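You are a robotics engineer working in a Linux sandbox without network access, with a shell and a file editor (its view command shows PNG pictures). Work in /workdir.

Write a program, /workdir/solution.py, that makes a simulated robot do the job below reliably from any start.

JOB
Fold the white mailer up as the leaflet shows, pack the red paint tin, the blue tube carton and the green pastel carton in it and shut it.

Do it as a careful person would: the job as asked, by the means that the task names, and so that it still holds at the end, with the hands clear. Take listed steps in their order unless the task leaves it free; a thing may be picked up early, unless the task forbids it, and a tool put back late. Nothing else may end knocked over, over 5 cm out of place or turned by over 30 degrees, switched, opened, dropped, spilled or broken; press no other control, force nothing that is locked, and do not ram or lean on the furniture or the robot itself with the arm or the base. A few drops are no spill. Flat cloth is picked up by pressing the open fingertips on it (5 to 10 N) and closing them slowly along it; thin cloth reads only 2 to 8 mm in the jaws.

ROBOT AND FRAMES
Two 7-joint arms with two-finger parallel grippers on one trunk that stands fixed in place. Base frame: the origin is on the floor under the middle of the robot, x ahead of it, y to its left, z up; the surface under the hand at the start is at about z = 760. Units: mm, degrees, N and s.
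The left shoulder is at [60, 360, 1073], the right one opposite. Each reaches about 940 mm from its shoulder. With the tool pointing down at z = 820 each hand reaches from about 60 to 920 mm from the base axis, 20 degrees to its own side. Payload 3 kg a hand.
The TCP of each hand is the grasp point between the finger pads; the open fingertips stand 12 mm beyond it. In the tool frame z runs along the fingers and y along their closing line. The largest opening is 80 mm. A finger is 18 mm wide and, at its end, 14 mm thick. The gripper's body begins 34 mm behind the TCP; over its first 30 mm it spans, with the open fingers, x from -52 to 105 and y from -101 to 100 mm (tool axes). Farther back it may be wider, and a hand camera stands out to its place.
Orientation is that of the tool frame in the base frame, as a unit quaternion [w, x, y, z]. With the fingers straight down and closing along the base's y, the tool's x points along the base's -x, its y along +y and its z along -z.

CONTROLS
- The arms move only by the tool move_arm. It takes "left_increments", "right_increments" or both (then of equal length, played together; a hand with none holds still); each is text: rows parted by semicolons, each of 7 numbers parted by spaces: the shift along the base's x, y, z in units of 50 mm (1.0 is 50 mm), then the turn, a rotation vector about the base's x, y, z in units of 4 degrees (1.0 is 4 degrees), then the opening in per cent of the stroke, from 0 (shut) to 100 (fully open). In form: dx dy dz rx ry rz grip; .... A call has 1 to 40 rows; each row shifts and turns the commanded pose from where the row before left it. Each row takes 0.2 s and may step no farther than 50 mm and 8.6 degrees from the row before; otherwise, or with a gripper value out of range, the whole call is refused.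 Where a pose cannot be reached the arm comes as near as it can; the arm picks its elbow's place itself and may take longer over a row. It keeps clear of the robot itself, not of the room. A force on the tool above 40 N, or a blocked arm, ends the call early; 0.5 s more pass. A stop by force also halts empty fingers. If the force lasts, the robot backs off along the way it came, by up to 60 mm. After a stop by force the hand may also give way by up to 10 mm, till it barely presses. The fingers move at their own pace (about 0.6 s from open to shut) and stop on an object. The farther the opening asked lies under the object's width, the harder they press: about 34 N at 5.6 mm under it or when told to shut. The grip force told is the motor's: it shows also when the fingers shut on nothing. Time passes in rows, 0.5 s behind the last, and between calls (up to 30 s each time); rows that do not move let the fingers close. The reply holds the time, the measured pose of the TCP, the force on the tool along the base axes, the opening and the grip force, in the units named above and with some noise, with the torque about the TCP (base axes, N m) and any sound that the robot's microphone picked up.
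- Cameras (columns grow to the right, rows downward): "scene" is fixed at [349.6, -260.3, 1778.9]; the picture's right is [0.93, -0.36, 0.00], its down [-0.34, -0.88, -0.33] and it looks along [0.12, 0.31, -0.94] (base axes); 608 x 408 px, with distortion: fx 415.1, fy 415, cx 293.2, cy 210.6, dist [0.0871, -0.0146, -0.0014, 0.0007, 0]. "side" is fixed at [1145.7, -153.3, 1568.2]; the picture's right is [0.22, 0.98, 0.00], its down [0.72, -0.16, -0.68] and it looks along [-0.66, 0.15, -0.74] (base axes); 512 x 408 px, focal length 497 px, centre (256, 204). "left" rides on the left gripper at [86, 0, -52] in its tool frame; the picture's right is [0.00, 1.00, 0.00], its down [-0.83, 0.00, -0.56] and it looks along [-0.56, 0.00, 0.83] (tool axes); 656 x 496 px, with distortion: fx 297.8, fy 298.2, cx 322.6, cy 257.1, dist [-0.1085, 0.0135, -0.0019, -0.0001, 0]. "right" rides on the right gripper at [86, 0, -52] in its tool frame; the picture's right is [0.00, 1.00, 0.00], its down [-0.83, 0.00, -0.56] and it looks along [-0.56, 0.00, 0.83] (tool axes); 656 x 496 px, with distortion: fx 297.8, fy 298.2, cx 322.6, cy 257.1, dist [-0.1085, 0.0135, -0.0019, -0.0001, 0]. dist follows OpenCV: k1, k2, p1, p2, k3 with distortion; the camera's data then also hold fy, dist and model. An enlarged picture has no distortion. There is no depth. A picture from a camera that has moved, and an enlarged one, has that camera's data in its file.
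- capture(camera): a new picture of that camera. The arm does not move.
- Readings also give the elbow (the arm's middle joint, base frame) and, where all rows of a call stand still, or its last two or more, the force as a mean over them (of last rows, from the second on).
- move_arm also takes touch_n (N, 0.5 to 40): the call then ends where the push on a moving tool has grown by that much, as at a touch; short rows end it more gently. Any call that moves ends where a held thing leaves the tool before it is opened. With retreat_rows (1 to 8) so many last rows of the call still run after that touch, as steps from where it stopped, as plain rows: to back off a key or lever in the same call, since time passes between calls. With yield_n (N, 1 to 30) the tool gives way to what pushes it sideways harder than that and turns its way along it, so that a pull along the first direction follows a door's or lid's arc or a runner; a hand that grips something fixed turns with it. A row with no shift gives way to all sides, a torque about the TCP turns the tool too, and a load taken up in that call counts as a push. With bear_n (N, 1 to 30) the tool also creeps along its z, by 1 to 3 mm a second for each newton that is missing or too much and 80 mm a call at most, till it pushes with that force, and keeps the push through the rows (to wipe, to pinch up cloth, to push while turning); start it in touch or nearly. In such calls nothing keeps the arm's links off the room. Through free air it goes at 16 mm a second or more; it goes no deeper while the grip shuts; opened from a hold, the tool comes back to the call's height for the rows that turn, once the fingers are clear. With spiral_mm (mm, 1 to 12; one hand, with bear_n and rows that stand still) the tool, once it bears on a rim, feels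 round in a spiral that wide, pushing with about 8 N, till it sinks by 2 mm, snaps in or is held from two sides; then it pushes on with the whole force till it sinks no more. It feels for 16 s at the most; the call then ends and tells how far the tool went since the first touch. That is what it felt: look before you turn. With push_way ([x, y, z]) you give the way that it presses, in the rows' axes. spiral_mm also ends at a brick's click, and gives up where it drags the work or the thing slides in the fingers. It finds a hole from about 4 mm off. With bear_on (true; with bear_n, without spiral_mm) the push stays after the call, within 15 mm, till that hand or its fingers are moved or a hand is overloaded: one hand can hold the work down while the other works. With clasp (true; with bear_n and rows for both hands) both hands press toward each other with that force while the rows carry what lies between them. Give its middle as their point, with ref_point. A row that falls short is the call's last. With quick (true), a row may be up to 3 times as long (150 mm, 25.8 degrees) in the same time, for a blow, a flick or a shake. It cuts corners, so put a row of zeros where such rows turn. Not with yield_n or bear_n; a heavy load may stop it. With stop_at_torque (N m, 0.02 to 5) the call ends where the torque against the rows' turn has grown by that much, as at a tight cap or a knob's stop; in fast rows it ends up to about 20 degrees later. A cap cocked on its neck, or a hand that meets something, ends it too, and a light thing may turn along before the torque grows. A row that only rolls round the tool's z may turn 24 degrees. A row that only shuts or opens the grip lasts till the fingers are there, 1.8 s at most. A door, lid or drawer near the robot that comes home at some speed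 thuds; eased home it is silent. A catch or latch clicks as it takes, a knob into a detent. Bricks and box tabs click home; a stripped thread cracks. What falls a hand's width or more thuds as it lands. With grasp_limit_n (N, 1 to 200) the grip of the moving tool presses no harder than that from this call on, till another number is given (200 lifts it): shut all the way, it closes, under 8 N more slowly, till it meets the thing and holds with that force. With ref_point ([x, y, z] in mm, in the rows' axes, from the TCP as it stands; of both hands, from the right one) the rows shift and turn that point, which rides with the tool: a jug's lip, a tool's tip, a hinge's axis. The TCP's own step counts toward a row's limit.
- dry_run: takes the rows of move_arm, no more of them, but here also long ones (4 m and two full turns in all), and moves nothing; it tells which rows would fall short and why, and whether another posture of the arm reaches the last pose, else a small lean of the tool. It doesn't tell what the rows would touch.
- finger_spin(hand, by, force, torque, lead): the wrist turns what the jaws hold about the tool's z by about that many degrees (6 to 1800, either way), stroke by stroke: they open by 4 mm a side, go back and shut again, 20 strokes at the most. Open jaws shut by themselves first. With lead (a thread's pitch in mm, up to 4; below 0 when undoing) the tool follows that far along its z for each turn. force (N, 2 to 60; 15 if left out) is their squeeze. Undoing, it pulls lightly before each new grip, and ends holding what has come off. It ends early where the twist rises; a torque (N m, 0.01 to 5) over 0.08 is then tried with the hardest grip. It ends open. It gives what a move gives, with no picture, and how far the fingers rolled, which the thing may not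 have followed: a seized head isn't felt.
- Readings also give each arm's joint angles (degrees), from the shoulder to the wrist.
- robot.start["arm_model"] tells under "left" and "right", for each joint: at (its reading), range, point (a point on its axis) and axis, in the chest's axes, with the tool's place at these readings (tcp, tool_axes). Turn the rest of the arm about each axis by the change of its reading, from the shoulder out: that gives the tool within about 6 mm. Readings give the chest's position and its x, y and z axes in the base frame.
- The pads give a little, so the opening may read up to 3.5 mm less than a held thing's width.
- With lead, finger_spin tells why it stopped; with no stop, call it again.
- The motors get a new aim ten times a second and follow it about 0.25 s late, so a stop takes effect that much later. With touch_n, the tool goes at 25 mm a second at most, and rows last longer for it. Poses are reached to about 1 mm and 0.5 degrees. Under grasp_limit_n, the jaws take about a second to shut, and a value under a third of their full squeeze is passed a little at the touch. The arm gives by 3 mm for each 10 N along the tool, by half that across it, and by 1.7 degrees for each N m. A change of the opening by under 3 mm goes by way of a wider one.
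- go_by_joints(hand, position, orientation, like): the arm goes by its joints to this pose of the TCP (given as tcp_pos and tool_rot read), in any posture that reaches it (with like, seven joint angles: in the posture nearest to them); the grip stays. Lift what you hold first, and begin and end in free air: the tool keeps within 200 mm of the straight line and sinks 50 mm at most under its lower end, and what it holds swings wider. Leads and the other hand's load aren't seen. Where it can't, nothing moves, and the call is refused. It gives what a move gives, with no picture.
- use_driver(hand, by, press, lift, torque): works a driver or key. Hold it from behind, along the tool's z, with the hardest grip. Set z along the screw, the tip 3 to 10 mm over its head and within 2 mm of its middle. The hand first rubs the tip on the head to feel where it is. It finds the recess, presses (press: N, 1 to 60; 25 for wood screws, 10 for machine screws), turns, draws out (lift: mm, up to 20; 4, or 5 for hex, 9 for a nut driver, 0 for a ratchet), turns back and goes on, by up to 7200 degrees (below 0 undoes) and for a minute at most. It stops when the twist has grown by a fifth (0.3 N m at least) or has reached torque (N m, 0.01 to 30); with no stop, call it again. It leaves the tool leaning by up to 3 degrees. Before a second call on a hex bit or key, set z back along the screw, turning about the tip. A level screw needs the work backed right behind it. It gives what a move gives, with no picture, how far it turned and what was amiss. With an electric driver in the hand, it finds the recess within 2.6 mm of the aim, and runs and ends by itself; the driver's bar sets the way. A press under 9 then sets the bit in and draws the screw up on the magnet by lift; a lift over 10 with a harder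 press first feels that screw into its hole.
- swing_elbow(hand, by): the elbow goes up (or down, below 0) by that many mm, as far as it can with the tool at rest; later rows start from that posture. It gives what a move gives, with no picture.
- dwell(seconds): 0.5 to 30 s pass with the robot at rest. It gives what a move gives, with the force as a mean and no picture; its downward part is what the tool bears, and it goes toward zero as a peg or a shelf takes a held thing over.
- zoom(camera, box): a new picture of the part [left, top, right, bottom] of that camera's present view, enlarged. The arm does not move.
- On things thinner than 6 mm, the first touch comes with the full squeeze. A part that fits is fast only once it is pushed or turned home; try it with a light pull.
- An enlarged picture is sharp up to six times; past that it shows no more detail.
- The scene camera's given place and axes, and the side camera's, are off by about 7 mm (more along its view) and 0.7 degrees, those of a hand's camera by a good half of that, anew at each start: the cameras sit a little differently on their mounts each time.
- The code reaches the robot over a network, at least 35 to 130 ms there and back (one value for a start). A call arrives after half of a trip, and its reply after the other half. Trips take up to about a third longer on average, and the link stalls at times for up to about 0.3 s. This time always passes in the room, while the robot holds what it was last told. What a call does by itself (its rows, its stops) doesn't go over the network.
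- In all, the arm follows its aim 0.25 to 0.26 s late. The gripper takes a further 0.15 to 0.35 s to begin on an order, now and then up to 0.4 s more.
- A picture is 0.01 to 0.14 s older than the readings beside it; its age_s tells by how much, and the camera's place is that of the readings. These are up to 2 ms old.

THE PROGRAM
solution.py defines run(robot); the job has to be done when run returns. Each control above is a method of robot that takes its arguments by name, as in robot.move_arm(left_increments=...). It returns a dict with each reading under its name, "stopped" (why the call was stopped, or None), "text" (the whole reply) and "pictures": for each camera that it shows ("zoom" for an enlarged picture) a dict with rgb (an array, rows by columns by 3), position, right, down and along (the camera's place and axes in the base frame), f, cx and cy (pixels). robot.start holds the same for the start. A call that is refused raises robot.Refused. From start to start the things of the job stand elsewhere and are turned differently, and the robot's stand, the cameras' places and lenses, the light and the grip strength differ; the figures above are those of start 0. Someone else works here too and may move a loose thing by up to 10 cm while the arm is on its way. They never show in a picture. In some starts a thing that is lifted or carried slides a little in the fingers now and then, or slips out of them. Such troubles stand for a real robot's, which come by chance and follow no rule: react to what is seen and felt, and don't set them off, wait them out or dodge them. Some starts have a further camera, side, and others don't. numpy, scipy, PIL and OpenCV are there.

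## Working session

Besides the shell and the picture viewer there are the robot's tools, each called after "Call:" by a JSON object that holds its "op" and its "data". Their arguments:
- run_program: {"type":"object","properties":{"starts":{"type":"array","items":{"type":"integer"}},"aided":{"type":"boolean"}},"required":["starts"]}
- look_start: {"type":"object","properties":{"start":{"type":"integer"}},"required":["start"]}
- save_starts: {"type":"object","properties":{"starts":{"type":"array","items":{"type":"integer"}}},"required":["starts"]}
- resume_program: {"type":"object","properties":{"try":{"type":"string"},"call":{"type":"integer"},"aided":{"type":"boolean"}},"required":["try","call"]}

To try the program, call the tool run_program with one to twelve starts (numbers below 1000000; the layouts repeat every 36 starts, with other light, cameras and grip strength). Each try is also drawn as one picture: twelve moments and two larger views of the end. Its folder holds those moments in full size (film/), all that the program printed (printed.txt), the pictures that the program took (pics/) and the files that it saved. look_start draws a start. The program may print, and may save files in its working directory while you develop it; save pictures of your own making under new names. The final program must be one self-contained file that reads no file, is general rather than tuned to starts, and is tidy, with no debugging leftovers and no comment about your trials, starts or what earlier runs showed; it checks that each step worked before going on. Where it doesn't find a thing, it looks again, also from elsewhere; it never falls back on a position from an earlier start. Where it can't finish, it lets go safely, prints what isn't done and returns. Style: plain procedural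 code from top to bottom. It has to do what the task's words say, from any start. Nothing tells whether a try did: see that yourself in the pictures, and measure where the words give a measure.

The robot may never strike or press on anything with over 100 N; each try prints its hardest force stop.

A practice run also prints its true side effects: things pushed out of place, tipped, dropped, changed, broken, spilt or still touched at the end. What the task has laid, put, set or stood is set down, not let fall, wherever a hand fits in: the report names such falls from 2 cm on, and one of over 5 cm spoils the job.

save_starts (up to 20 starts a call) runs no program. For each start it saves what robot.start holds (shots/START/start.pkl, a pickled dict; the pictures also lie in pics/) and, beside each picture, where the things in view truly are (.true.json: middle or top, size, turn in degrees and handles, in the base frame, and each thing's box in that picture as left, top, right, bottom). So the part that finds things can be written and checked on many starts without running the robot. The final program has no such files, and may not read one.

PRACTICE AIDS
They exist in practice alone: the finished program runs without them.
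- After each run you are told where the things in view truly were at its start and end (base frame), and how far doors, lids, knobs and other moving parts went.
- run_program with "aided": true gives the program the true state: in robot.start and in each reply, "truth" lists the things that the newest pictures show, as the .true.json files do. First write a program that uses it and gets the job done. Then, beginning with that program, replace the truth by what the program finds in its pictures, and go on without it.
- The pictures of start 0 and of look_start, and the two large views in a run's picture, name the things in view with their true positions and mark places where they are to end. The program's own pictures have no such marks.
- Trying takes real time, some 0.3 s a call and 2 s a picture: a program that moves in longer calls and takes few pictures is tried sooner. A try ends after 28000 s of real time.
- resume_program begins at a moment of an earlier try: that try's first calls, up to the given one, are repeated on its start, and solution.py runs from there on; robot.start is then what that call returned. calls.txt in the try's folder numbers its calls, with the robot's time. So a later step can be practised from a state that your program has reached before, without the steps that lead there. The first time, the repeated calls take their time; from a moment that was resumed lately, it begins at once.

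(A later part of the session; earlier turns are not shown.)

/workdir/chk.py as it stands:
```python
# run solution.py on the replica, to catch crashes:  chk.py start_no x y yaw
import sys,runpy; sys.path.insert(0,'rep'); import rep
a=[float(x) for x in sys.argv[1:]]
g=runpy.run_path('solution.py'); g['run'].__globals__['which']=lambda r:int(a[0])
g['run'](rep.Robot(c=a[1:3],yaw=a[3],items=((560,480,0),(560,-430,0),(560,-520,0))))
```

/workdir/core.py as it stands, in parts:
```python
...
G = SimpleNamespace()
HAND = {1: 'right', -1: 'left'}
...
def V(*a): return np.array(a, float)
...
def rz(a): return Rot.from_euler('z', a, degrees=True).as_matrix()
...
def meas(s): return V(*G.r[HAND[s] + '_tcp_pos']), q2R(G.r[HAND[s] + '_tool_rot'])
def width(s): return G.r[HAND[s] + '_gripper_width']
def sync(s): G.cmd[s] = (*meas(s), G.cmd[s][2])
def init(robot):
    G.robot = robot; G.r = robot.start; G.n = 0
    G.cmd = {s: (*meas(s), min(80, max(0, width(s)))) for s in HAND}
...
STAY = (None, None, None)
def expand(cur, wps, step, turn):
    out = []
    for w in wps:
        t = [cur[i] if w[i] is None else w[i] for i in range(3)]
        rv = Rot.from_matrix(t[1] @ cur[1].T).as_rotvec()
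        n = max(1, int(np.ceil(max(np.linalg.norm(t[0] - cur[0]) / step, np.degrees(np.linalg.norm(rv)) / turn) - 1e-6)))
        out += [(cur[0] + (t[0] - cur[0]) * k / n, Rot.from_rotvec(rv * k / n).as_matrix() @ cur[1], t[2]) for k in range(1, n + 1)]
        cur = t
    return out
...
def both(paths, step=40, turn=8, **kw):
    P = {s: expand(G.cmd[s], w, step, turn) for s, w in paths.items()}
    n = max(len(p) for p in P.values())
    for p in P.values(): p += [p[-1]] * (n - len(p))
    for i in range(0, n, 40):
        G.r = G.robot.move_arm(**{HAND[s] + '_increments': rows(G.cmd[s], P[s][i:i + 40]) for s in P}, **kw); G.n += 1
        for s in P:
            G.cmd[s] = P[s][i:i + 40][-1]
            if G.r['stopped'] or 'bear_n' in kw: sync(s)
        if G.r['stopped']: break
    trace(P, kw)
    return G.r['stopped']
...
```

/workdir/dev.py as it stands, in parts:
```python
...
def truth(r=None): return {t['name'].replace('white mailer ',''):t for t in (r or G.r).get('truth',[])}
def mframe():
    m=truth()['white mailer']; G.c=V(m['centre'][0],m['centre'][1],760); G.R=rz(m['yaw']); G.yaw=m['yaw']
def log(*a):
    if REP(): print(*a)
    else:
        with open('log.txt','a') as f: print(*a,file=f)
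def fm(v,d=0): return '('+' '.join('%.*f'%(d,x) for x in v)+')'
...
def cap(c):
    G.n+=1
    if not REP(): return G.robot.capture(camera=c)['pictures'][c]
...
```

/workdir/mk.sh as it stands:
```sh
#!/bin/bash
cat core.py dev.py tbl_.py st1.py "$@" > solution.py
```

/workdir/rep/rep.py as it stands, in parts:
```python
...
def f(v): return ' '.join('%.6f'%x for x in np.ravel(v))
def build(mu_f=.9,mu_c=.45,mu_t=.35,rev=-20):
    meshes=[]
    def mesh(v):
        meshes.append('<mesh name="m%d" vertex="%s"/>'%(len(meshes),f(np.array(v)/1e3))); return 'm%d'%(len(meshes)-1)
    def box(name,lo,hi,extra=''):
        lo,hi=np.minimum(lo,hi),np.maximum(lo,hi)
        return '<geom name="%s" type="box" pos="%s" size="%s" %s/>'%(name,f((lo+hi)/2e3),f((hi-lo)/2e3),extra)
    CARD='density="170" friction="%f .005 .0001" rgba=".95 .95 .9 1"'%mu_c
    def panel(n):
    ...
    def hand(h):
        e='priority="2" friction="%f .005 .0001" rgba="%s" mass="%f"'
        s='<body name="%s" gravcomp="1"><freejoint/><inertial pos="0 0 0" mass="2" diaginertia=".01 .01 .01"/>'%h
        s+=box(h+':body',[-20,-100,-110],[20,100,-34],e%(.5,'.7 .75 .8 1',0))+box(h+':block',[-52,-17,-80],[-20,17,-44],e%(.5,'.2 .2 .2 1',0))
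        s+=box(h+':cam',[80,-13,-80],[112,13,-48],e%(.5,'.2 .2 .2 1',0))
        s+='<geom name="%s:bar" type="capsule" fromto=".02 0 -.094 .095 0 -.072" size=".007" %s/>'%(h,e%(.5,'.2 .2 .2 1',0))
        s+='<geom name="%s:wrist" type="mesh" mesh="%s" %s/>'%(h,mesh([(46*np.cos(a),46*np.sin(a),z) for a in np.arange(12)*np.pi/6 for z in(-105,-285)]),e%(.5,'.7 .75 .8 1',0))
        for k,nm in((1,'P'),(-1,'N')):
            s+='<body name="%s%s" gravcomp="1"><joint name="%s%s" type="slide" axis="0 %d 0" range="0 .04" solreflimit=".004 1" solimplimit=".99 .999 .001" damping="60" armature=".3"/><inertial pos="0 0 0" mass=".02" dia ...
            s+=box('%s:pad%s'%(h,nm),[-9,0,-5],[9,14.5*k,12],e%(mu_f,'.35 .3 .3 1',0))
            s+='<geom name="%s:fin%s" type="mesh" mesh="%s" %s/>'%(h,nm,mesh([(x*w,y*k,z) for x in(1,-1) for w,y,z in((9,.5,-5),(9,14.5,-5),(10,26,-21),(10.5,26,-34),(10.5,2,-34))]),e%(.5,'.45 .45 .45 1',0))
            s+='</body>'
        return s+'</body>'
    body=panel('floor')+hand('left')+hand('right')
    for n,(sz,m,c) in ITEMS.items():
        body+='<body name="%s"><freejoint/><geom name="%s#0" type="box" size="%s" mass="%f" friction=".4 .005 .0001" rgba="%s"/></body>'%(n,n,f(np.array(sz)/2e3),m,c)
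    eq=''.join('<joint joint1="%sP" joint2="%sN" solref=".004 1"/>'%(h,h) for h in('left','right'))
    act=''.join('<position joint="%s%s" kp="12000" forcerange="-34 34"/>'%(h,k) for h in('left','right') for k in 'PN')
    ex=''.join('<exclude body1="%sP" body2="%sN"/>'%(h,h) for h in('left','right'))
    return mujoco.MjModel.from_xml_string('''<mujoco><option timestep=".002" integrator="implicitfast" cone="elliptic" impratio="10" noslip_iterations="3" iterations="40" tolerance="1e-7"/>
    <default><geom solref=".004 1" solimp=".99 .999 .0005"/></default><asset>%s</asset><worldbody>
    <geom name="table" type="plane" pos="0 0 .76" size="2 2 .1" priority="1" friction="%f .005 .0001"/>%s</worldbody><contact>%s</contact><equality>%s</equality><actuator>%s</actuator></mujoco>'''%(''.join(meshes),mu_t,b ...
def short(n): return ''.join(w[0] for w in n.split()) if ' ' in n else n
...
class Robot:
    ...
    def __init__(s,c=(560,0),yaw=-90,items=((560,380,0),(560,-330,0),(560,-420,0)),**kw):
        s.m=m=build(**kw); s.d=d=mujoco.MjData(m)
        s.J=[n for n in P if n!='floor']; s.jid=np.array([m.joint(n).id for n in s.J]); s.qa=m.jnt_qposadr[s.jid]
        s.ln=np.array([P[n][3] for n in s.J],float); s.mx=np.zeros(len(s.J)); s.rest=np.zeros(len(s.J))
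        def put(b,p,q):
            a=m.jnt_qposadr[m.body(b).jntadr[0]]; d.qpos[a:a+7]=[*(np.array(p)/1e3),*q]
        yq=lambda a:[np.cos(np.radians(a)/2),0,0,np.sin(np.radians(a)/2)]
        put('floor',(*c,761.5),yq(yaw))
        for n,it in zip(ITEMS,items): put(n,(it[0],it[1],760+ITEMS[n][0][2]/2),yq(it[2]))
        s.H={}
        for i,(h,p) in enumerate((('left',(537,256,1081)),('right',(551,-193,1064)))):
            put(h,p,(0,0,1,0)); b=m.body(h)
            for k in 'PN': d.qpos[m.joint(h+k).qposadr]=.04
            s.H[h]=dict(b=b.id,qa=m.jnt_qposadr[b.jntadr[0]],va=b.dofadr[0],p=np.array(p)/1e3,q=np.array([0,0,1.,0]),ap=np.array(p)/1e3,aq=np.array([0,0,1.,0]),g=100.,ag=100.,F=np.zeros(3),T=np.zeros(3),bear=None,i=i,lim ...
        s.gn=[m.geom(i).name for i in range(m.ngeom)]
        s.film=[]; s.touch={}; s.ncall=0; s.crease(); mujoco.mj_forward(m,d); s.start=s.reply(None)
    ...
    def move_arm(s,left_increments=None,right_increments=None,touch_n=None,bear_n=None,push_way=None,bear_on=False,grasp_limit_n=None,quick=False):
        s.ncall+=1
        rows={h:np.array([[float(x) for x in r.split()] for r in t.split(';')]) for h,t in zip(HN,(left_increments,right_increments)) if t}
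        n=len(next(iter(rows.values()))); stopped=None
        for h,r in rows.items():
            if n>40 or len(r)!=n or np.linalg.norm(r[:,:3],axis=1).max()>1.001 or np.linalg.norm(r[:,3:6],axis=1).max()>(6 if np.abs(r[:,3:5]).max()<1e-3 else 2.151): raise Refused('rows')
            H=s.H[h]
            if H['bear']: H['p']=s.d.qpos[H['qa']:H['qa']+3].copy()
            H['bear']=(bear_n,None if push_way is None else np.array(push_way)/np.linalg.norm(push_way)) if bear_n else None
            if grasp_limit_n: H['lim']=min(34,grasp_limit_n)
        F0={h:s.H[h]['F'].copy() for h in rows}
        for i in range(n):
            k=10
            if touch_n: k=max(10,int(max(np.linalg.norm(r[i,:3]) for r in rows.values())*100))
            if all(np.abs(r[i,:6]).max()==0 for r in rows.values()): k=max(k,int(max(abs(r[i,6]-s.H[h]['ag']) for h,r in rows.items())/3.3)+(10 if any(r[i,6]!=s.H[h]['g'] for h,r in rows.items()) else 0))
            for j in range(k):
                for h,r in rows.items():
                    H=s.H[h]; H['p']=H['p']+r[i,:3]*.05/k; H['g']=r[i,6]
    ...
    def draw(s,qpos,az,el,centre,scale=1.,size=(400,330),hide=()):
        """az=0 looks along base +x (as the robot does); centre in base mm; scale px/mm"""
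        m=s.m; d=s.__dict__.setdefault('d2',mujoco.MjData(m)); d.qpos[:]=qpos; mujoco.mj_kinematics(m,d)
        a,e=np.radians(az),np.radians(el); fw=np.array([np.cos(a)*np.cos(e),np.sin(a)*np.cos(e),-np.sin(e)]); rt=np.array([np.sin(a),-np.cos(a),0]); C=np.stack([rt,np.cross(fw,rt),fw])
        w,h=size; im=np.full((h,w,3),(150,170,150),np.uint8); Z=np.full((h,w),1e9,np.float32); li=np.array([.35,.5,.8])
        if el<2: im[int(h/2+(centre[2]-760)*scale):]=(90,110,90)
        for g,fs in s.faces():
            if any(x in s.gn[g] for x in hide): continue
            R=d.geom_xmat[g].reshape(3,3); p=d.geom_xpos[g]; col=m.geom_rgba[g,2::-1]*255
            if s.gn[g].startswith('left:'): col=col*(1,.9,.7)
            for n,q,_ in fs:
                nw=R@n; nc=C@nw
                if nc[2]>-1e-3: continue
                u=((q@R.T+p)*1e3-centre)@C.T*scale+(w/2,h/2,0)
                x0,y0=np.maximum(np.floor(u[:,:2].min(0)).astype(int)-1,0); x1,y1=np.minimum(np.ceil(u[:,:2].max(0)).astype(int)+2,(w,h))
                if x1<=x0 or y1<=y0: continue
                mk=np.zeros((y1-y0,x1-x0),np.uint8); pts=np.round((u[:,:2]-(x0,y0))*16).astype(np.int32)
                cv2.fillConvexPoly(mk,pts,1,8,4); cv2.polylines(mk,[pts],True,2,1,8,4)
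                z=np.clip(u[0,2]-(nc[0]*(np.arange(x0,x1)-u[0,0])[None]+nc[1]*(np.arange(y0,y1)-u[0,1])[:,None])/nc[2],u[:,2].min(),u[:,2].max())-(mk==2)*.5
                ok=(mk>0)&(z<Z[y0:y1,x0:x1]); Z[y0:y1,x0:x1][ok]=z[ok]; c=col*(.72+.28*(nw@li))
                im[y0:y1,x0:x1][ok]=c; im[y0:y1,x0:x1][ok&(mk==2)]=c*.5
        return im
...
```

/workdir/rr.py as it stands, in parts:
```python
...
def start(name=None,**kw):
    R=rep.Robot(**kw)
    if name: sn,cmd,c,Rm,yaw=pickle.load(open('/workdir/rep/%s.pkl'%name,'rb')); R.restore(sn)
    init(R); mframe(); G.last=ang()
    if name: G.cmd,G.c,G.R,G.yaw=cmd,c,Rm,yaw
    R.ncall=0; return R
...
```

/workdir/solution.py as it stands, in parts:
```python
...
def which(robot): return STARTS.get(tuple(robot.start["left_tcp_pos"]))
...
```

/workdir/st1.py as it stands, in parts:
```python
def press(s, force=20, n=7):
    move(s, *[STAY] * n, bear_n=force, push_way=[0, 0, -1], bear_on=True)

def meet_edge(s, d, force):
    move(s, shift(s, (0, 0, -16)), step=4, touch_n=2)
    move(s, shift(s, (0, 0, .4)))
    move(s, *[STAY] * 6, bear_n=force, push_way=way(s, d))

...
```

```bash
cd /workdir
python3 - <<'EOF'
s=open('rep/rep.py').read()
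s=s.replace("def build(mu_f=.9,mu_c=.45,mu_t=.35,rev=-20):","def build(mu_f=.48,mu_c=.45,mu_t=.3,rev=-20,edge=471,mat=0):")
s=s.replace("""<geom name="table" type="plane" pos="0 0 .76" size="2 2 .1" priority="1" friction="%f .005 .0001"/>%s</worldbody>""","""%s%s</worldbody>""")
s=s.replace("%(''.join(meshes),mu_t,body,ex,eq,act))","%(''.join(meshes),tb,body,ex,eq,act))")
s=s.replace("    eq=''.join(","    tb=box('table',[edge,-700,730],[edge+800,700,760],'priority=\"1\" friction=\"%f .005 .0001\" rgba=\".8 .7 .5 1\"'%mu_t)\n    if mat: tb+=box('mat',[edge+295,-450,750],[edge+700,450,762],'priority=\"1\" friction=\"%f .005 .0001\" rgba=\".3 .5 .3 1\"'%mu_t)\n    eq=''.join(")
s=s.replace("if el<2: im[int(h/2+(centre[2]-760)*scale):]=(90,110,90)","pass").replace("(150,170,150)","(190,170,150)")
s=s.replace("""s+=box('%s:pad%s'%(h,nm),[-9,0,-5],[9,14.5*k,12],e%(mu_f,'.35 .3 .3 1',0))""","""s+=box('%s:pad%s'%(h,nm),[-9,.3*k,-5],[9,14.5*k,12],e%(mu_f,'.35 .3 .3 1',0))+box('%s:padf%s'%(h,nm),[-8,0,-5],[8,3*k,11],e%(.9,'.35 .3 .3 1',0))""")
open('rep/rep.py','w').write(s)
EOF
cat > st0.py <<'EOF'
DOWN = np.diag([-1., 1, -1])
PAIRS = [((-180, 0), (180, 0)), ((-180, -25), (100, 175)), ((-110, -82), (100, 175)), ((-55, -85), (40, 245)), ((-30, -85), (-30, 245)),
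         ((180, -25), (-100, 175)), ((110, -82), (-100, 175)), ((55, -85), (-40, 245))]
def wrap(a): return (a + 180) % 360 - 180
def slide(goal, turn):
    """Both hands press on the flat blank and carry its middle to goal, turning it."""
    mid = V(0, 55, 0); start = G.c + G.R @ mid
    half = rz(turn / 2) @ G.R
    pair = max(PAIRS, key=lambda p: abs((half @ V(*(V(*p[0]) - p[1]), 0))[1]) / np.linalg.norm(V(*p[0]) - p[1]))
    pair = sorted((V(*p, 0) - mid for p in pair), key=lambda p: (half @ p)[1])
    spot = dict(zip((1, -1), pair))
    def at(s, k, z): return start + (goal - start) * k + rz(turn * k) @ G.R @ spot[s] + V(0, 0, 12 + z), DOWN, 0
    both({s: [at(s, 0, 110)] for s in HAND})
    both({s: [at(s, 0, 9)] for s in HAND})
    push = dict(bear_n=12, push_way=[0, 0, -1])
    both({s: [STAY] * 7 for s in HAND}, **push)
    z = {s: G.cmd[s][0][2] - 772 for s in HAND}
    n = 2 + int((np.linalg.norm(goal - start) + 3.3 * abs(turn)) / 12)
    both({s: [at(s, k / n, z[s]) for k in range(1, n + 1)] for s in HAND}, **push)
    both({s: [(G.cmd[s][0] + V(0, 0, 110), None, None)] for s in HAND})
EOF
cat > e5.py <<'EOF'
EDGE={1:315,3:415,12:372,13:465,27:424,0:365}
def drag(edge,ymid):
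    for k in range(5):
        mframe(); turn=wrap(-90-G.yaw); n=int(np.ceil(abs(turn)/62)); log('blank',G.c,G.yaw)
        if abs(turn)<5 and abs(G.c[0]-edge-89)<12: return True
        slide(V(edge+(144 if n<=1 else 190),ymid,760),turn/max(n,1))
def run(robot):
    init(robot); k=which(robot); drag(EDGE[k%36],{1:85,3:130,12:20,13:0}[k]); cap('scene')
EOF
sed -i 's/st1.py/st?.py/' mk.sh; ./mk.sh e5.py; sed -i 's/items=((560,480/edge=415,mat=1,items=((560,480/' chk.py; python3 chk.py 3 639 137 167 | cut -c1-200
```

```text
blank [639. 137. 760.] 167.0
#1 t2  (25 6 1)0/1 |  | r(40.0 245.0 110.1) F(0.0 0.0 0.0) l(54.8 -85.0 110.3) F(-0.0 0.0 0.0)
#2 t3  (25 6 1)0/1 |  | r(40.0 245.0 9.4) F(0.0 0.0 0.0) l(55.0 -85.0 9.4) F(-0.0 0.0 0.0)
#3 t5  (24 6 2)0/0 |  | r(40.0 245.0 3.0) F(-0.1 -0.1 12.0) l(55.0 -85.0 5.0) F(0.0 -0.0 12.1)
#4 t9  (108 5 0)25/0 |  | r(-91.6 164.9 0.0) F(3.8 5.2 13.5) l(-106.3 -115.8 3.0) F(3.7 -0.6 12.0) l:padP>fw:24 l:padN>fw:23 l:padN>lfe:14 r:padP>tf:35 r:padN>tf:27 r:padP>table:26 r:padN>table:16
#5 t11  (108 5 0)25/0 |  | r(-92.2 164.1 105.5) F(0.0 0.0 0.0) l(-106.9 -115.7 108.9) F(0.0 -0.0 0.0)
blank [532.4 156.9 760. ] -167.7700106450133
#6 t12  (0 0 0)0/0 |  | r(98.7 174.6 106.0) F(0.0 0.0 0.0) l(109.4 -82.2 106.4) F(0.0 0.0 0.0)
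#7 t13  (0 0 0)0/0 |  | r(99.1 174.5 5.4) F(0.0 0.0 0.0) l(109.4 -82.2 5.8) F(0.0 0.0 0.0)
#8 t15  (0 0 0)0/0 |  | r(99.1 174.5 3.0) F(0.0 0.0 12.0) l(109.4 -82.2 3.0) F(0.0 -0.1 12.0)
#9 t19  (13 -17 0)11/0 |  | r(-61.8 197.9 3.0) F(6.1 -0.0 12.7) l(65.5 -133.6 3.0) F(3.4 2.4 11.2) l:padP>lfe:25 l:padN>lfe:33 r:padP>rlw:23 r:padN>rlw:23 r:padP>lid:25 r:padN>lid:18 r:padN>tf:16
#10 t20  (13 -17 0)11/0 |  | r(-62.8 197.9 108.8) F(0.0 -0.0 0.0) l(64.9 -134.0 109.0) F(0.0 0.0 0.0)
blank [516.1 170.4 760. ] -156.30542431084092
#11 t22  (0 0 0)0/0 |  | r(98.7 175.3 106.3) F(0.0 -0.0 0.0) l(109.5 -82.5 106.4) F(0.0 0.0 0.0)
#12 t23  (0 0 0)0/0 |  | r(99.0 175.2 5.7) F(0.0 -0.0 0.0) l(109.5 -82.5 5.8) F(0.0 0.0 0.0)
#13 t25  (0 0 0)0/0 |  | r(99.0 175.2 3.0) F(-0.0 -0.0 12.0) l(109.5 -82.5 3.0) F(0.0 -0.1 12.0)
#14 t28  (13 -3 0)7/0 |  | r(-46.1 227.7 3.0) F(5.7 -0.9 12.0) l(82.8 -102.3 3.0) F(3.4 -0.9 11.6) l:padN>lfe:23 r:padP>rlw:28 r:padN>rlw:24 r:padP>lid:26 r:padN>lid:22 r:padN>tf:17 r:padP>tf:12
#15 t29  (13 -3 0)7/0 |  | r(-47.0 227.9 109.0) F(0.0 -0.0 0.0) l(82.3 -102.1 108.9) F(0.0 -0.0 0.0)
blank [502.6 168.  760. ] -149.49616002177697
#16 t31  (0 0 0)0/0 |  | r(98.8 175.4 106.4) F(0.0 -0.0 0.0) l(179.4 -25.0 106.4) F(0.0 -0.0 0.0)
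#17 t32  (0 0 0)0/0 |  | r(99.1 175.3 5.8) F(0.0 -0.0 0.0) l(179.5 -24.9 5.8) F(0.0 -0.0 0.0)
#18 t34  (0 0 0)0/0 |  | r(99.1 175.3 3.0) F(-0.0 -0.0 12.2) l(179.5 -24.9 2.9) F(-0.0 -0.0 12.0)
#19 t38  (63 -7 0)31/0 |  | r(-81.0 208.5 3.0) F(5.5 0.2 11.6) l(52.4 -134.1 3.0) F(3.9 1.0 12.0) r:padP>rlw:20 r:padN>rlw:48 l:padP>liw:20 l:padN>liw:20 r:padP>lid:27 r:padN>lid:16 r:padN>tf:15 r:pad
#20 t39  (63 -7 0)31/0 |  | r(-81.9 208.4 108.9) F(0.0 0.0 0.0) l(51.7 -134.3 108.9) F(0.0 0.0 0.0)
blank [444.9 142.  760. ] -118.140686593237
#21 t42  (0 0 0)0/0 |  | r(179.0 0.7 106.4) F(0.0 -0.0 0.0) l(179.5 -0.5 106.4) F(0.0 0.0 0.0)
#22 t43  (0 0 0)0/0 |  | r(179.2 0.4 5.8) F(0.0 -0.0 0.0) l(179.5 -0.5 5.8) F(0.0 0.0 0.0)
#23 t45  (0 0 3)0/1 | riw=-10 row=-4 rwt=-9 | r(179.0 0.4 -0.4) F(-0.7 -0.3 11.5) l(179.4 -0.5 3.0) F(-0.7 0.1 12.0)
#24 t48  (4 -18 0)2/0 | riw=-0 row=-0 rwt=-0 | r(141.9 141.9 0.0) F(1.8 -4.2 9.5) l(176.6 -26.8 3.0) F(3.0 2.2 12.1) r:padP>riw:22 r:padP>table:47
#25 t49  (4 -18 0)2/0 |  | r(141.6 142.7 106.4) F(0.0 -0.0 0.0) l(176.1 -27.1 108.9) F(0.0 0.0 0.0)
```

```bash
cd /workdir && python3 - <<'EOF'
s=open('core.py').read()
s=s.replace("def sync(s): G.cmd[s] = (*meas(s), G.cmd[s][2])","""def force(s): return V(*G.r[HAND[s] + '_wrist_force'])
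def sync(s):
    p, R = meas(s); F = force(s)
    G.cmd[s] = (p - .15 * F - .15 * R[:, 2] * (R[:, 2] @ F), R, G.cmd[s][2])""")
s=s.replace("if G.r['stopped'] or 'bear_n' in kw: sync(s)","if G.r['stopped'] or 'bear_n' in kw or np.linalg.norm(force(s)) < 2 < np.linalg.norm(meas(s)[0] - G.cmd[s][0]): sync(s)")
open('core.py','w').write(s)
s=open('rep/rep.py').read()
s=s.replace("\n            if H['bear']: H['p']=s.d.qpos[H['qa']:H['qa']+3].copy()\n            H['bear']=(bear_n,","; H['bear']=(bear_n,").replace("put('floor',(*c,761.5)","put('floor',(*c,761.5+2*kw.get('mat',0))")
open('rep/rep.py','w').write(s)
s=open('st1.py').read()
s=s.replace("def press(s, force=20, n=7)","def press(s, f=20, n=7)").replace("bear_n=force, push_way=[0, 0, -1]","bear_n=f, push_way=[0, 0, -1]").replace("def meet_edge(s, d, force)","def meet_edge(s, d, f)").replace("bear_n=force","bear_n=f")
open('st1.py','w').write(s)
s=open('e5.py').read()
s=s.replace("range(5)","range(4)")
open('e5.py','w').write(s)
s=open('st0.py').read()
s=s.replace("    both({s: [at(s, 0, 110)] for s in HAND})","    G.quiet=True; both({s: [at(s, 0, 110)] for s in HAND})").replace("    z = {s:","    G.quiet=False; z = {s:").replace("    both({s: [(G.cmd","    G.quiet=True; both({s: [(G.cmd")
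open('st0.py','w').write(s)
EOF
./mk.sh e5.py; python3 chk.py 3 639 137 167 | cut -c1-120 | tail -3
```

```text
blank [557.7 162.6 760. ] -128.23514808885344
#14 t27  (49 -16 0)35/0 | lid=1 | r(29.6 177.3 4.5) F(3.3 -0.5 12.2) l(67.6 -152.5 2.9) F(2.9 3.4 11.9) r:padP>rlw:27 l:
blank [514.5 133.6 760. ] -93.42528485079312
```

Call:
{"op": "run_program", "data": {"starts": [3,13], "aided": true}}

```text
start 3: the program ran to its end; ended at 35 s after 21 calls; force stops 3, the hardest at 40 N; side effects: none; picture: runs/019_start3/film.png
truly, at the start (base frame, mm): white mailer middle [639.0, 137.0, 763.0], turned 167.0 degrees; red paint tin middle [583.0, 538.0, 769.0], turned 55.0 degrees; white mailer inside top [638.0, 133.0, 764.0], turned 167.0 degrees; blue tube carton middle [557.0, -331.0, 768.0], turned 46.0 degrees; green pastel carton middle [642.0, -192.0, 768.0], turned 151.0 degrees; white mailer tuck flap middle [583.0, -100.0, 762.0], turned to -0.0 degrees (shut 90.0, open 0.0); white mailer left lid wing middle [697.0, -47.0, 763.0], turned to 0.0 degrees (shut 90.0, open 0.0); white mailer lid middle [601.0, -24.0, 763.0], turned to -0.0 degrees (shut 90.0, open 0.0); white mailer right front ear middle [552.0, 242.0, 762.0], turned to -0.0 degrees (shut 90.0, open 0.0); white mailer right inner wall middle [461.0, 179.0, 762.0], turned to 0.1 degrees (shut 90.0, open 0.0); white mailer right lid wing middle [505.0, -2.0, 762.0], turned to 0.1 degrees (shut 90.0, open 0.0); white mailer left back ear middle [726.0, 32.0, 764.0], turned to 0.0 degrees (shut 90.0, open 0.0); white mailer right wall top middle [492.0, 172.0, 762.0], turned to 0.1 degrees (shut 90.0, open 0.0); white mailer back wall middle [620.0, 56.0,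 763.0], turned to -0.0 degrees (shut 90.0, open 0.0); white mailer right outer wall middle [524.0, 164.0, 762.0], turned to 0.2 degrees (shut 90.0, open 0.0); watercolour set lid middle [835.0, -275.0, 779.0], turned to -0.0 degrees (shut 0.0, open 184.0)
truly, at the end (base frame, mm): white mailer middle [524.0, 141.0, 762.0], turned -100.0 degrees; red paint tin middle [583.0, 538.0, 769.0], turned 55.0 degrees; white mailer inside top [528.0, 140.0, 763.0], turned -100.0 degrees; blue tube carton middle [557.0, -331.0, 768.0], turned 46.0 degrees; green pastel carton middle [642.0, -192.0, 768.0], turned 151.0 degrees; white mailer right inner wall middle [493.0, -39.0, 761.0], turned to 0.1 degrees (shut 90.0, open 0.0); white mailer right wall top middle [498.0, -8.0, 762.0], turned to -0.1 degrees (shut 90.0, open 0.0); white mailer left inner wall middle [555.0, 322.0, 762.0], turned to 0.1 degrees (shut 90.0, open 0.0); white mailer left wall top middle [549.0, 290.0, 762.0], turned to -0.1 degrees (shut 90.0, open 0.0); white mailer left outer wall middle [544.0, 257.0, 762.0], turned to -0.1 degrees (shut 90.0, open 0.0); white mailer right outer wall middle [504.0, 25.0, 762.0], turned to 0.0 degrees (shut 90.0, open 0.0); white mailer left front ear middle [461.0, 262.0, 762.0], turned to 0.2 degrees (shut 90.0, open 0.0); white mailer right back ear middle [586.0, 20.0, 762.0], turned to 0.8 degrees (shut 90.0, open 0.0); white mailer right front ear middle [424.0, 48.0, 762.0], turned to 1.1 degrees (shut 90.0, open 0.0); white mailer left back ear middle [623.0, 234.0, 762.0], turned to 0.8 degrees (shut 90.0, open 0.0); white mailer front wall middle [442.0, 155.0, 762.0], turned to 0.6 degrees (shut 90.0, open 0.0)
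truly, parts that move: white mailer tuck flap turns from 90 (shut) to 0 (open) degrees: -0 at the start, -0 to 1 on the way, 0.2 at the end; white mailer left lid wing turns from 90 (shut) to 0 (open) degrees: 0 at the start, 0 to 2.4 on the way, 1.2 at the end; white mailer lid turns from 90 (shut) to 0 (open) degrees: -0 at the start, -0.9 to -0 on the way, -0.4 at the end; white mailer right front ear turns from 90 (shut) to 0 (open) degrees: -0 at the start, -0 to 1.3 on the way, 1.1 at the end; white mailer right inner wall turns from 90 (shut) to 0 (open) degrees: 0.1 at the start, 0.1 to 0.4 on the way, 0.1 at the end; white mailer right lid wing turns from 90 (shut) to 0 (open) degrees: 0.1 at the start, -2.3 to 1 on the way, -1.4 at the end; white mailer left back ear turns from 90 (shut) to 0 (open) degrees: 0 at the start, 0 to 0.8 on the way, 0.8 at the end; white mailer right wall top turns from 90 (shut) to 0 (open) degrees: 0.1 at the start, -0.4 to 0.1 on the way, -0.1 at the end

start 13: the program ran to its end; ended at 36 s after 21 calls; force stops 3, the hardest at 40 N; side effects: none; picture: runs/019_start13/film.png
truly, at the start (base frame, mm): white mailer middle [730.0, -18.0, 763.0], turned 100.0 degrees; red paint tin middle [555.0, 280.0, 769.0], turned -167.0 degrees; white mailer inside top [726.0, -19.0, 765.0], turned 100.0 degrees; blue tube carton middle [652.0, -274.0, 768.0], turned 170.0 degrees; green pastel carton middle [707.0, -358.0, 768.0], turned -3.0 degrees; white mailer left lid wing middle [583.0, -144.0, 762.0], turned to -0.0 degrees (shut 90.0, open 0.0); white mailer right lid wing middle [550.0, 51.0, 762.0], turned to -0.0 degrees (shut 90.0, open 0.0); white mailer left inner wall middle [761.0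, -199.0, 764.0], turned to -0.0 degrees (shut 90.0, open 0.0); white mailer left back ear middle [668.0, -139.0, 763.0], turned to 0.0 degrees (shut 90.0, open 0.0); white mailer right back ear middle [631.0, 75.0, 762.0], turned to -0.0 degrees (shut 90.0, open 0.0); empty half pan middle [845.0, -485.0, 767.0], turned -108.0 degrees; white mailer left wall top middle [756.0, -167.0, 763.0], turned to -0.0 degrees (shut 90.0, open 0.0); white mailer lid middle [567.0, -46.0, 762.0], turned to 0.2 degrees (shut 90.0, open 0.0); white mailer tuck flap middle [490.0, -60.0, 762.0], turned to 0.0 degrees (shut 90.0, open 0.0); watercolour set lid middle [885.0, -375.0, 779.0], turned to -0.0 degrees (shut 0.0, open 184.0); white mailer left outer wall middle [750.0, -134.0, 763.0], turned to 0.0 degrees (shut 90.0, open 0.0)
truly, at the end (base frame, mm): white mailer middle [639.0, 51.0, 762.0], turned -172.0 degrees; red paint tin middle [555.0, 280.0, 769.0], turned -167.0 degrees; white mailer inside top [640.0, 47.0, 764.0], turned -172.0 degrees; blue tube carton middle [652.0, -274.0, 768.0], turned 170.0 degrees; green pastel carton middle [707.0, -358.0, 768.0], turned -3.0 degrees; white mailer front wall middle [628.0, 134.0, 762.0], turned to 0.2 degrees (shut 90.0, open 0.0); white mailer left lid wing middle [761.0, -99.0, 764.0], turned to 1.2 degrees (shut 90.0, open 0.0); white mailer tuck flap middle [674.0, -190.0, 763.0], turned to 0.1 degrees (shut 90.0, open 0.0); white mailer right front ear middle [520.0, 117.0, 762.0], turned to 0.9 degrees (shut 90.0, open 0.0); white mailer left front ear middle [735.0, 148.0, 763.0], turned to 1.4 degrees (shut 90.0, open 0.0); white mailer lid middle [663.0, -112.0, 763.0], turned to -0.3 degrees (shut 90.0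, open 0.0); white mailer left back ear middle [759.0, -14.0, 764.0], turned to 1.4 degrees (shut 90.0, open 0.0); white mailer right outer wall middle [523.0, 34.0, 762.0], turned to 0.3 degrees (shut 90.0, open 0.0); white mailer left outer wall middle [756.0, 68.0, 764.0], turned to 1.3 degrees (shut 90.0, open 0.0); white mailer back wall middle [651.0, -32.0, 763.0], turned to 0.0 degrees (shut 90.0, open 0.0); white mailer right wall top middle [490.0, 30.0, 762.0], turned to 0.2 degrees (shut 90.0, open 0.0)
truly, parts that move: white mailer left lid wing turns from 90 (shut) to 0 (open) degrees: -0 at the start, -0.1 to 1.4 on the way, 1.2 at the end; white mailer right lid wing turns from 90 (shut) to 0 (open) degrees: -0 at the start, -0 to 1.2 on the way, 1.1 at the end; white mailer left inner wall turns from 90 (shut) to 0 (open) degrees: -0 at the start, -0 to -0 on the way, -0 at the end; white mailer left back ear turns from 90 (shut) to 0 (open) degrees: 0 at the start, 0 to 2 on the way, 1.4 at the end; white mailer right back ear turns from 90 (shut) to 0 (open) degrees: -0 at the start, -0 to -0 on the way, -0 at the end; white mailer left wall top turns from 90 (shut) to 0 (open) degrees: -0 at the start, -0 to -0 on the way, 0 at the end; white mailer lid turns from 90 (shut) to 0 (open) degrees: 0.2 at the start, -0.3 to 1.9 on the way, -0.3 at the end; white mailer tuck flap turns from 90 (shut) to 0 (open) degrees: 0 at the start, 0 to 0.8 on the way, 0.1 at the end
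```

```bash
cd /workdir && ./lg 2 330
```

```text
== /workdir/runs/019_start13
blank [730. -18. 760.] 100.0
#4 t10  (63 1 2)41/0 | lbe=2 | r(-125.6 53.9 3.4) F(-2.2 4.7 10.2) l(-196.6 173.9 3.1) F(-3.0 -5.3 13.2)
blank [718.  44. 760.] 141.0
#9 t18  (9 1 2)5/0 |  | r(-55.8 241.9 3.2) F(2.1 0.8 2.9) l(-71.5 -77.0 5.3) F(-1.6 0.9 2.6) STOP stopped in row 4 (right hand):
blank [711.  49. 760.] 146.0
#14 t26  (17 5 2)13/0 |  | r(-80.6 232.1 3.3) F(1.5 0.8 2.5) l(-18.4 -81.1 5.3) F(-1.7 0.5 1.5) STOP stopped in row 8 (right hand):
blank [694.  55. 760.] 159.0
#19 t35  (49 23 0)29/0 |  | r(-146.1 169.0 2.5) F(2.7 0.9 5.1) l(-95.3 -53.8 3.6) F(-0.4 -0.0 1.7) STOP stopped in row 18 (right hand)
== /workdir/runs/019_start3
blank [639. 137. 760.] 167.0
#4 t10  (39 -37 2)35/1 | lfe=2 low=3 | r(-91.4 166.0 5.0) F(3.9 5.1 12.9) l(-103.3 -116.3 3.3) F(7.0 0.0 11.5)
blank [608. 182. 760.] -157.0
#9 t19  (48 1 0)32/1 | lfe=-0 low=0 rlw=-2 | r(40.1 199.5 4.3) F(2.6 -2.6 11.1) l(-5.0 -126.5 3.2) F(4.9 3.4 9.2)
blank [564. 162. 760.] -125.0
#14 t27  (14 -6 0)7/0 |  | r(192.2 16.2 3.5) F(-0.0 0.4 0.7) l(162.6 -36.3 3.3) F(-0.5 -0.0 -0.3) w14.1 STOP stopped in row 6 (left hand): 
blank [551. 154. 760.] -118.0
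#19 t34  (24 -18 0)18/0 |  | r(199.9 48.7 3.3) F(0.6 -0.3 1.7) w13.9 l(123.0 -105.5 3.6) F(-1.1 -0.4 1.0) STOP stopped in row 13 (right hand)
```

```bash
cd /workdir && sed -n 8,10p runs/019_start13/calls.txt | cut -c1-900; cat runs/019_start13/printed.txt | head; ls runs/019_start13/film
```

```text
8 16.3 s move_arm
9 17.6 s move_arm
10 18.9 s move_arm
00_0s.png
01_5s.png
02_5s.png
03_11s.png
04_18s.png
05_23s.png
06_23s.png
07_29s.png
08_35s.png
09_36s.png
10_36s.png
11_36s.png
```

View /workdir/runs/019_start13/film.png

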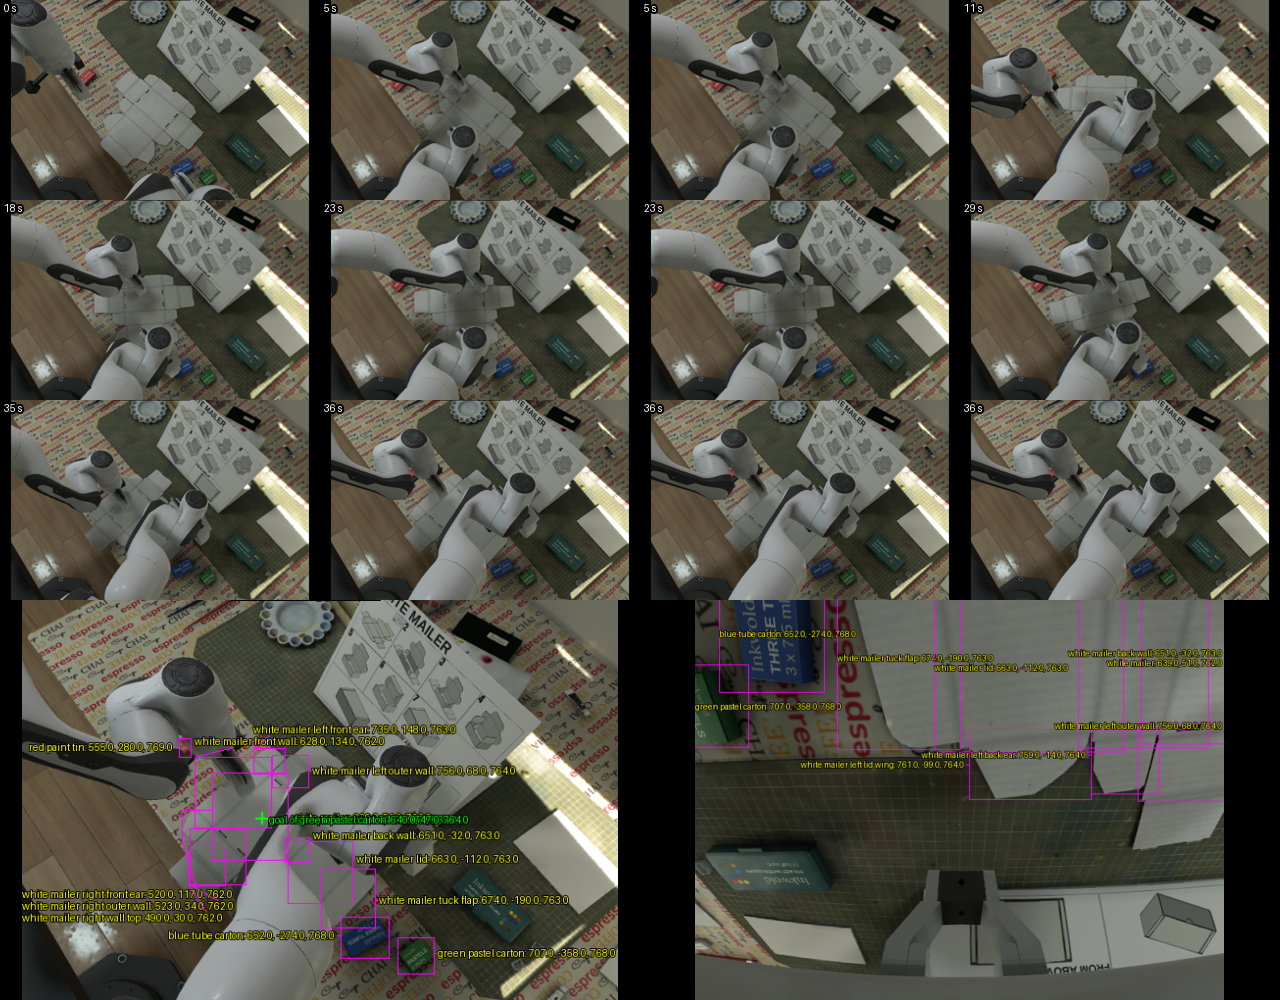

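```bash
cd /workdir && python3 - <<'EOF'
s=open('st0.py').read()
s=s.replace("bear_n=12","bear_n=G.F").replace("abs(turn)) / 12)","abs(turn)) / G.v)")
s=s.replace("    both({s: [at(s, k / n, z[s]) for k in range(1, n + 1)] for s in HAND}, **push)\n","""    G.quiet=True; o=''
    for ks in np.array_split(np.arange(1,n+1),5):
        st=both({s: [at(s, k / n, G.cmd[s][0][2]-772) for k in ks] for s in HAND}, **push); m=truth()['white mailer']; k=ks[-1]/n
        o+=' %.0f/%.0f%s%s'%(wrap(m['yaw']-G.yaw),turn*k,fm(V(*m['centre'])[:2]+(rz(m['yaw'])@mid-start-(goal-start)*k)[:2]),fm([np.linalg.norm(force(s)[:2])/force(s)[2] for s in HAND],2))
        if st: o+=' STOP'; break
    log(o)
""")
open('st0.py','w').write(s)
s=open('e5.py').read()
s=s.replace("k=which(robot); drag(EDGE[k%36],{1:85,3:130,12:20,13:0}[k])","k=which(robot); G.F,G.v={3:(6,4),39:(12,4),75:(3,6)}[k]; drag(EDGE[k%36],130)").replace('range(4)','range(3)')
open('e5.py','w').write(s)
EOF
./mk.sh e5.py; python3 chk.py 3 639 137 167 | cut -c1-220
```

```text
blank [639. 137. 760.] 167.0
 9/11(3 -3)(0.33 0.34) 17/22(5 -5)(0.49 0.46) 21/32(-2 -10)(0.49 0.47) 25/42(-10 -14)(0.49 0.47) 29/52(-18 -19)(0.48 0.45)
blank [571.5 163.7 760. ] -164.06514617447942
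 7/8(-2 -0)(0.38 0.34) 15/15(-3 -0)(0.39 0.35) 23/23(-2 -1)(0.38 0.36) 31/30(-2 -1)(0.40 0.37) 37/37(-2 -2)(0.38 0.36)
blank [558.6 161.3 760. ] -126.7677693173921
 7/8(3 -1)(0.25 0.35) 14/15(6 -1)(0.25 0.37) 21/23(9 -0)(0.26 0.38) 27/30(12 1)(0.26 0.39) 33/37(13 2)(0.27 0.36)
```

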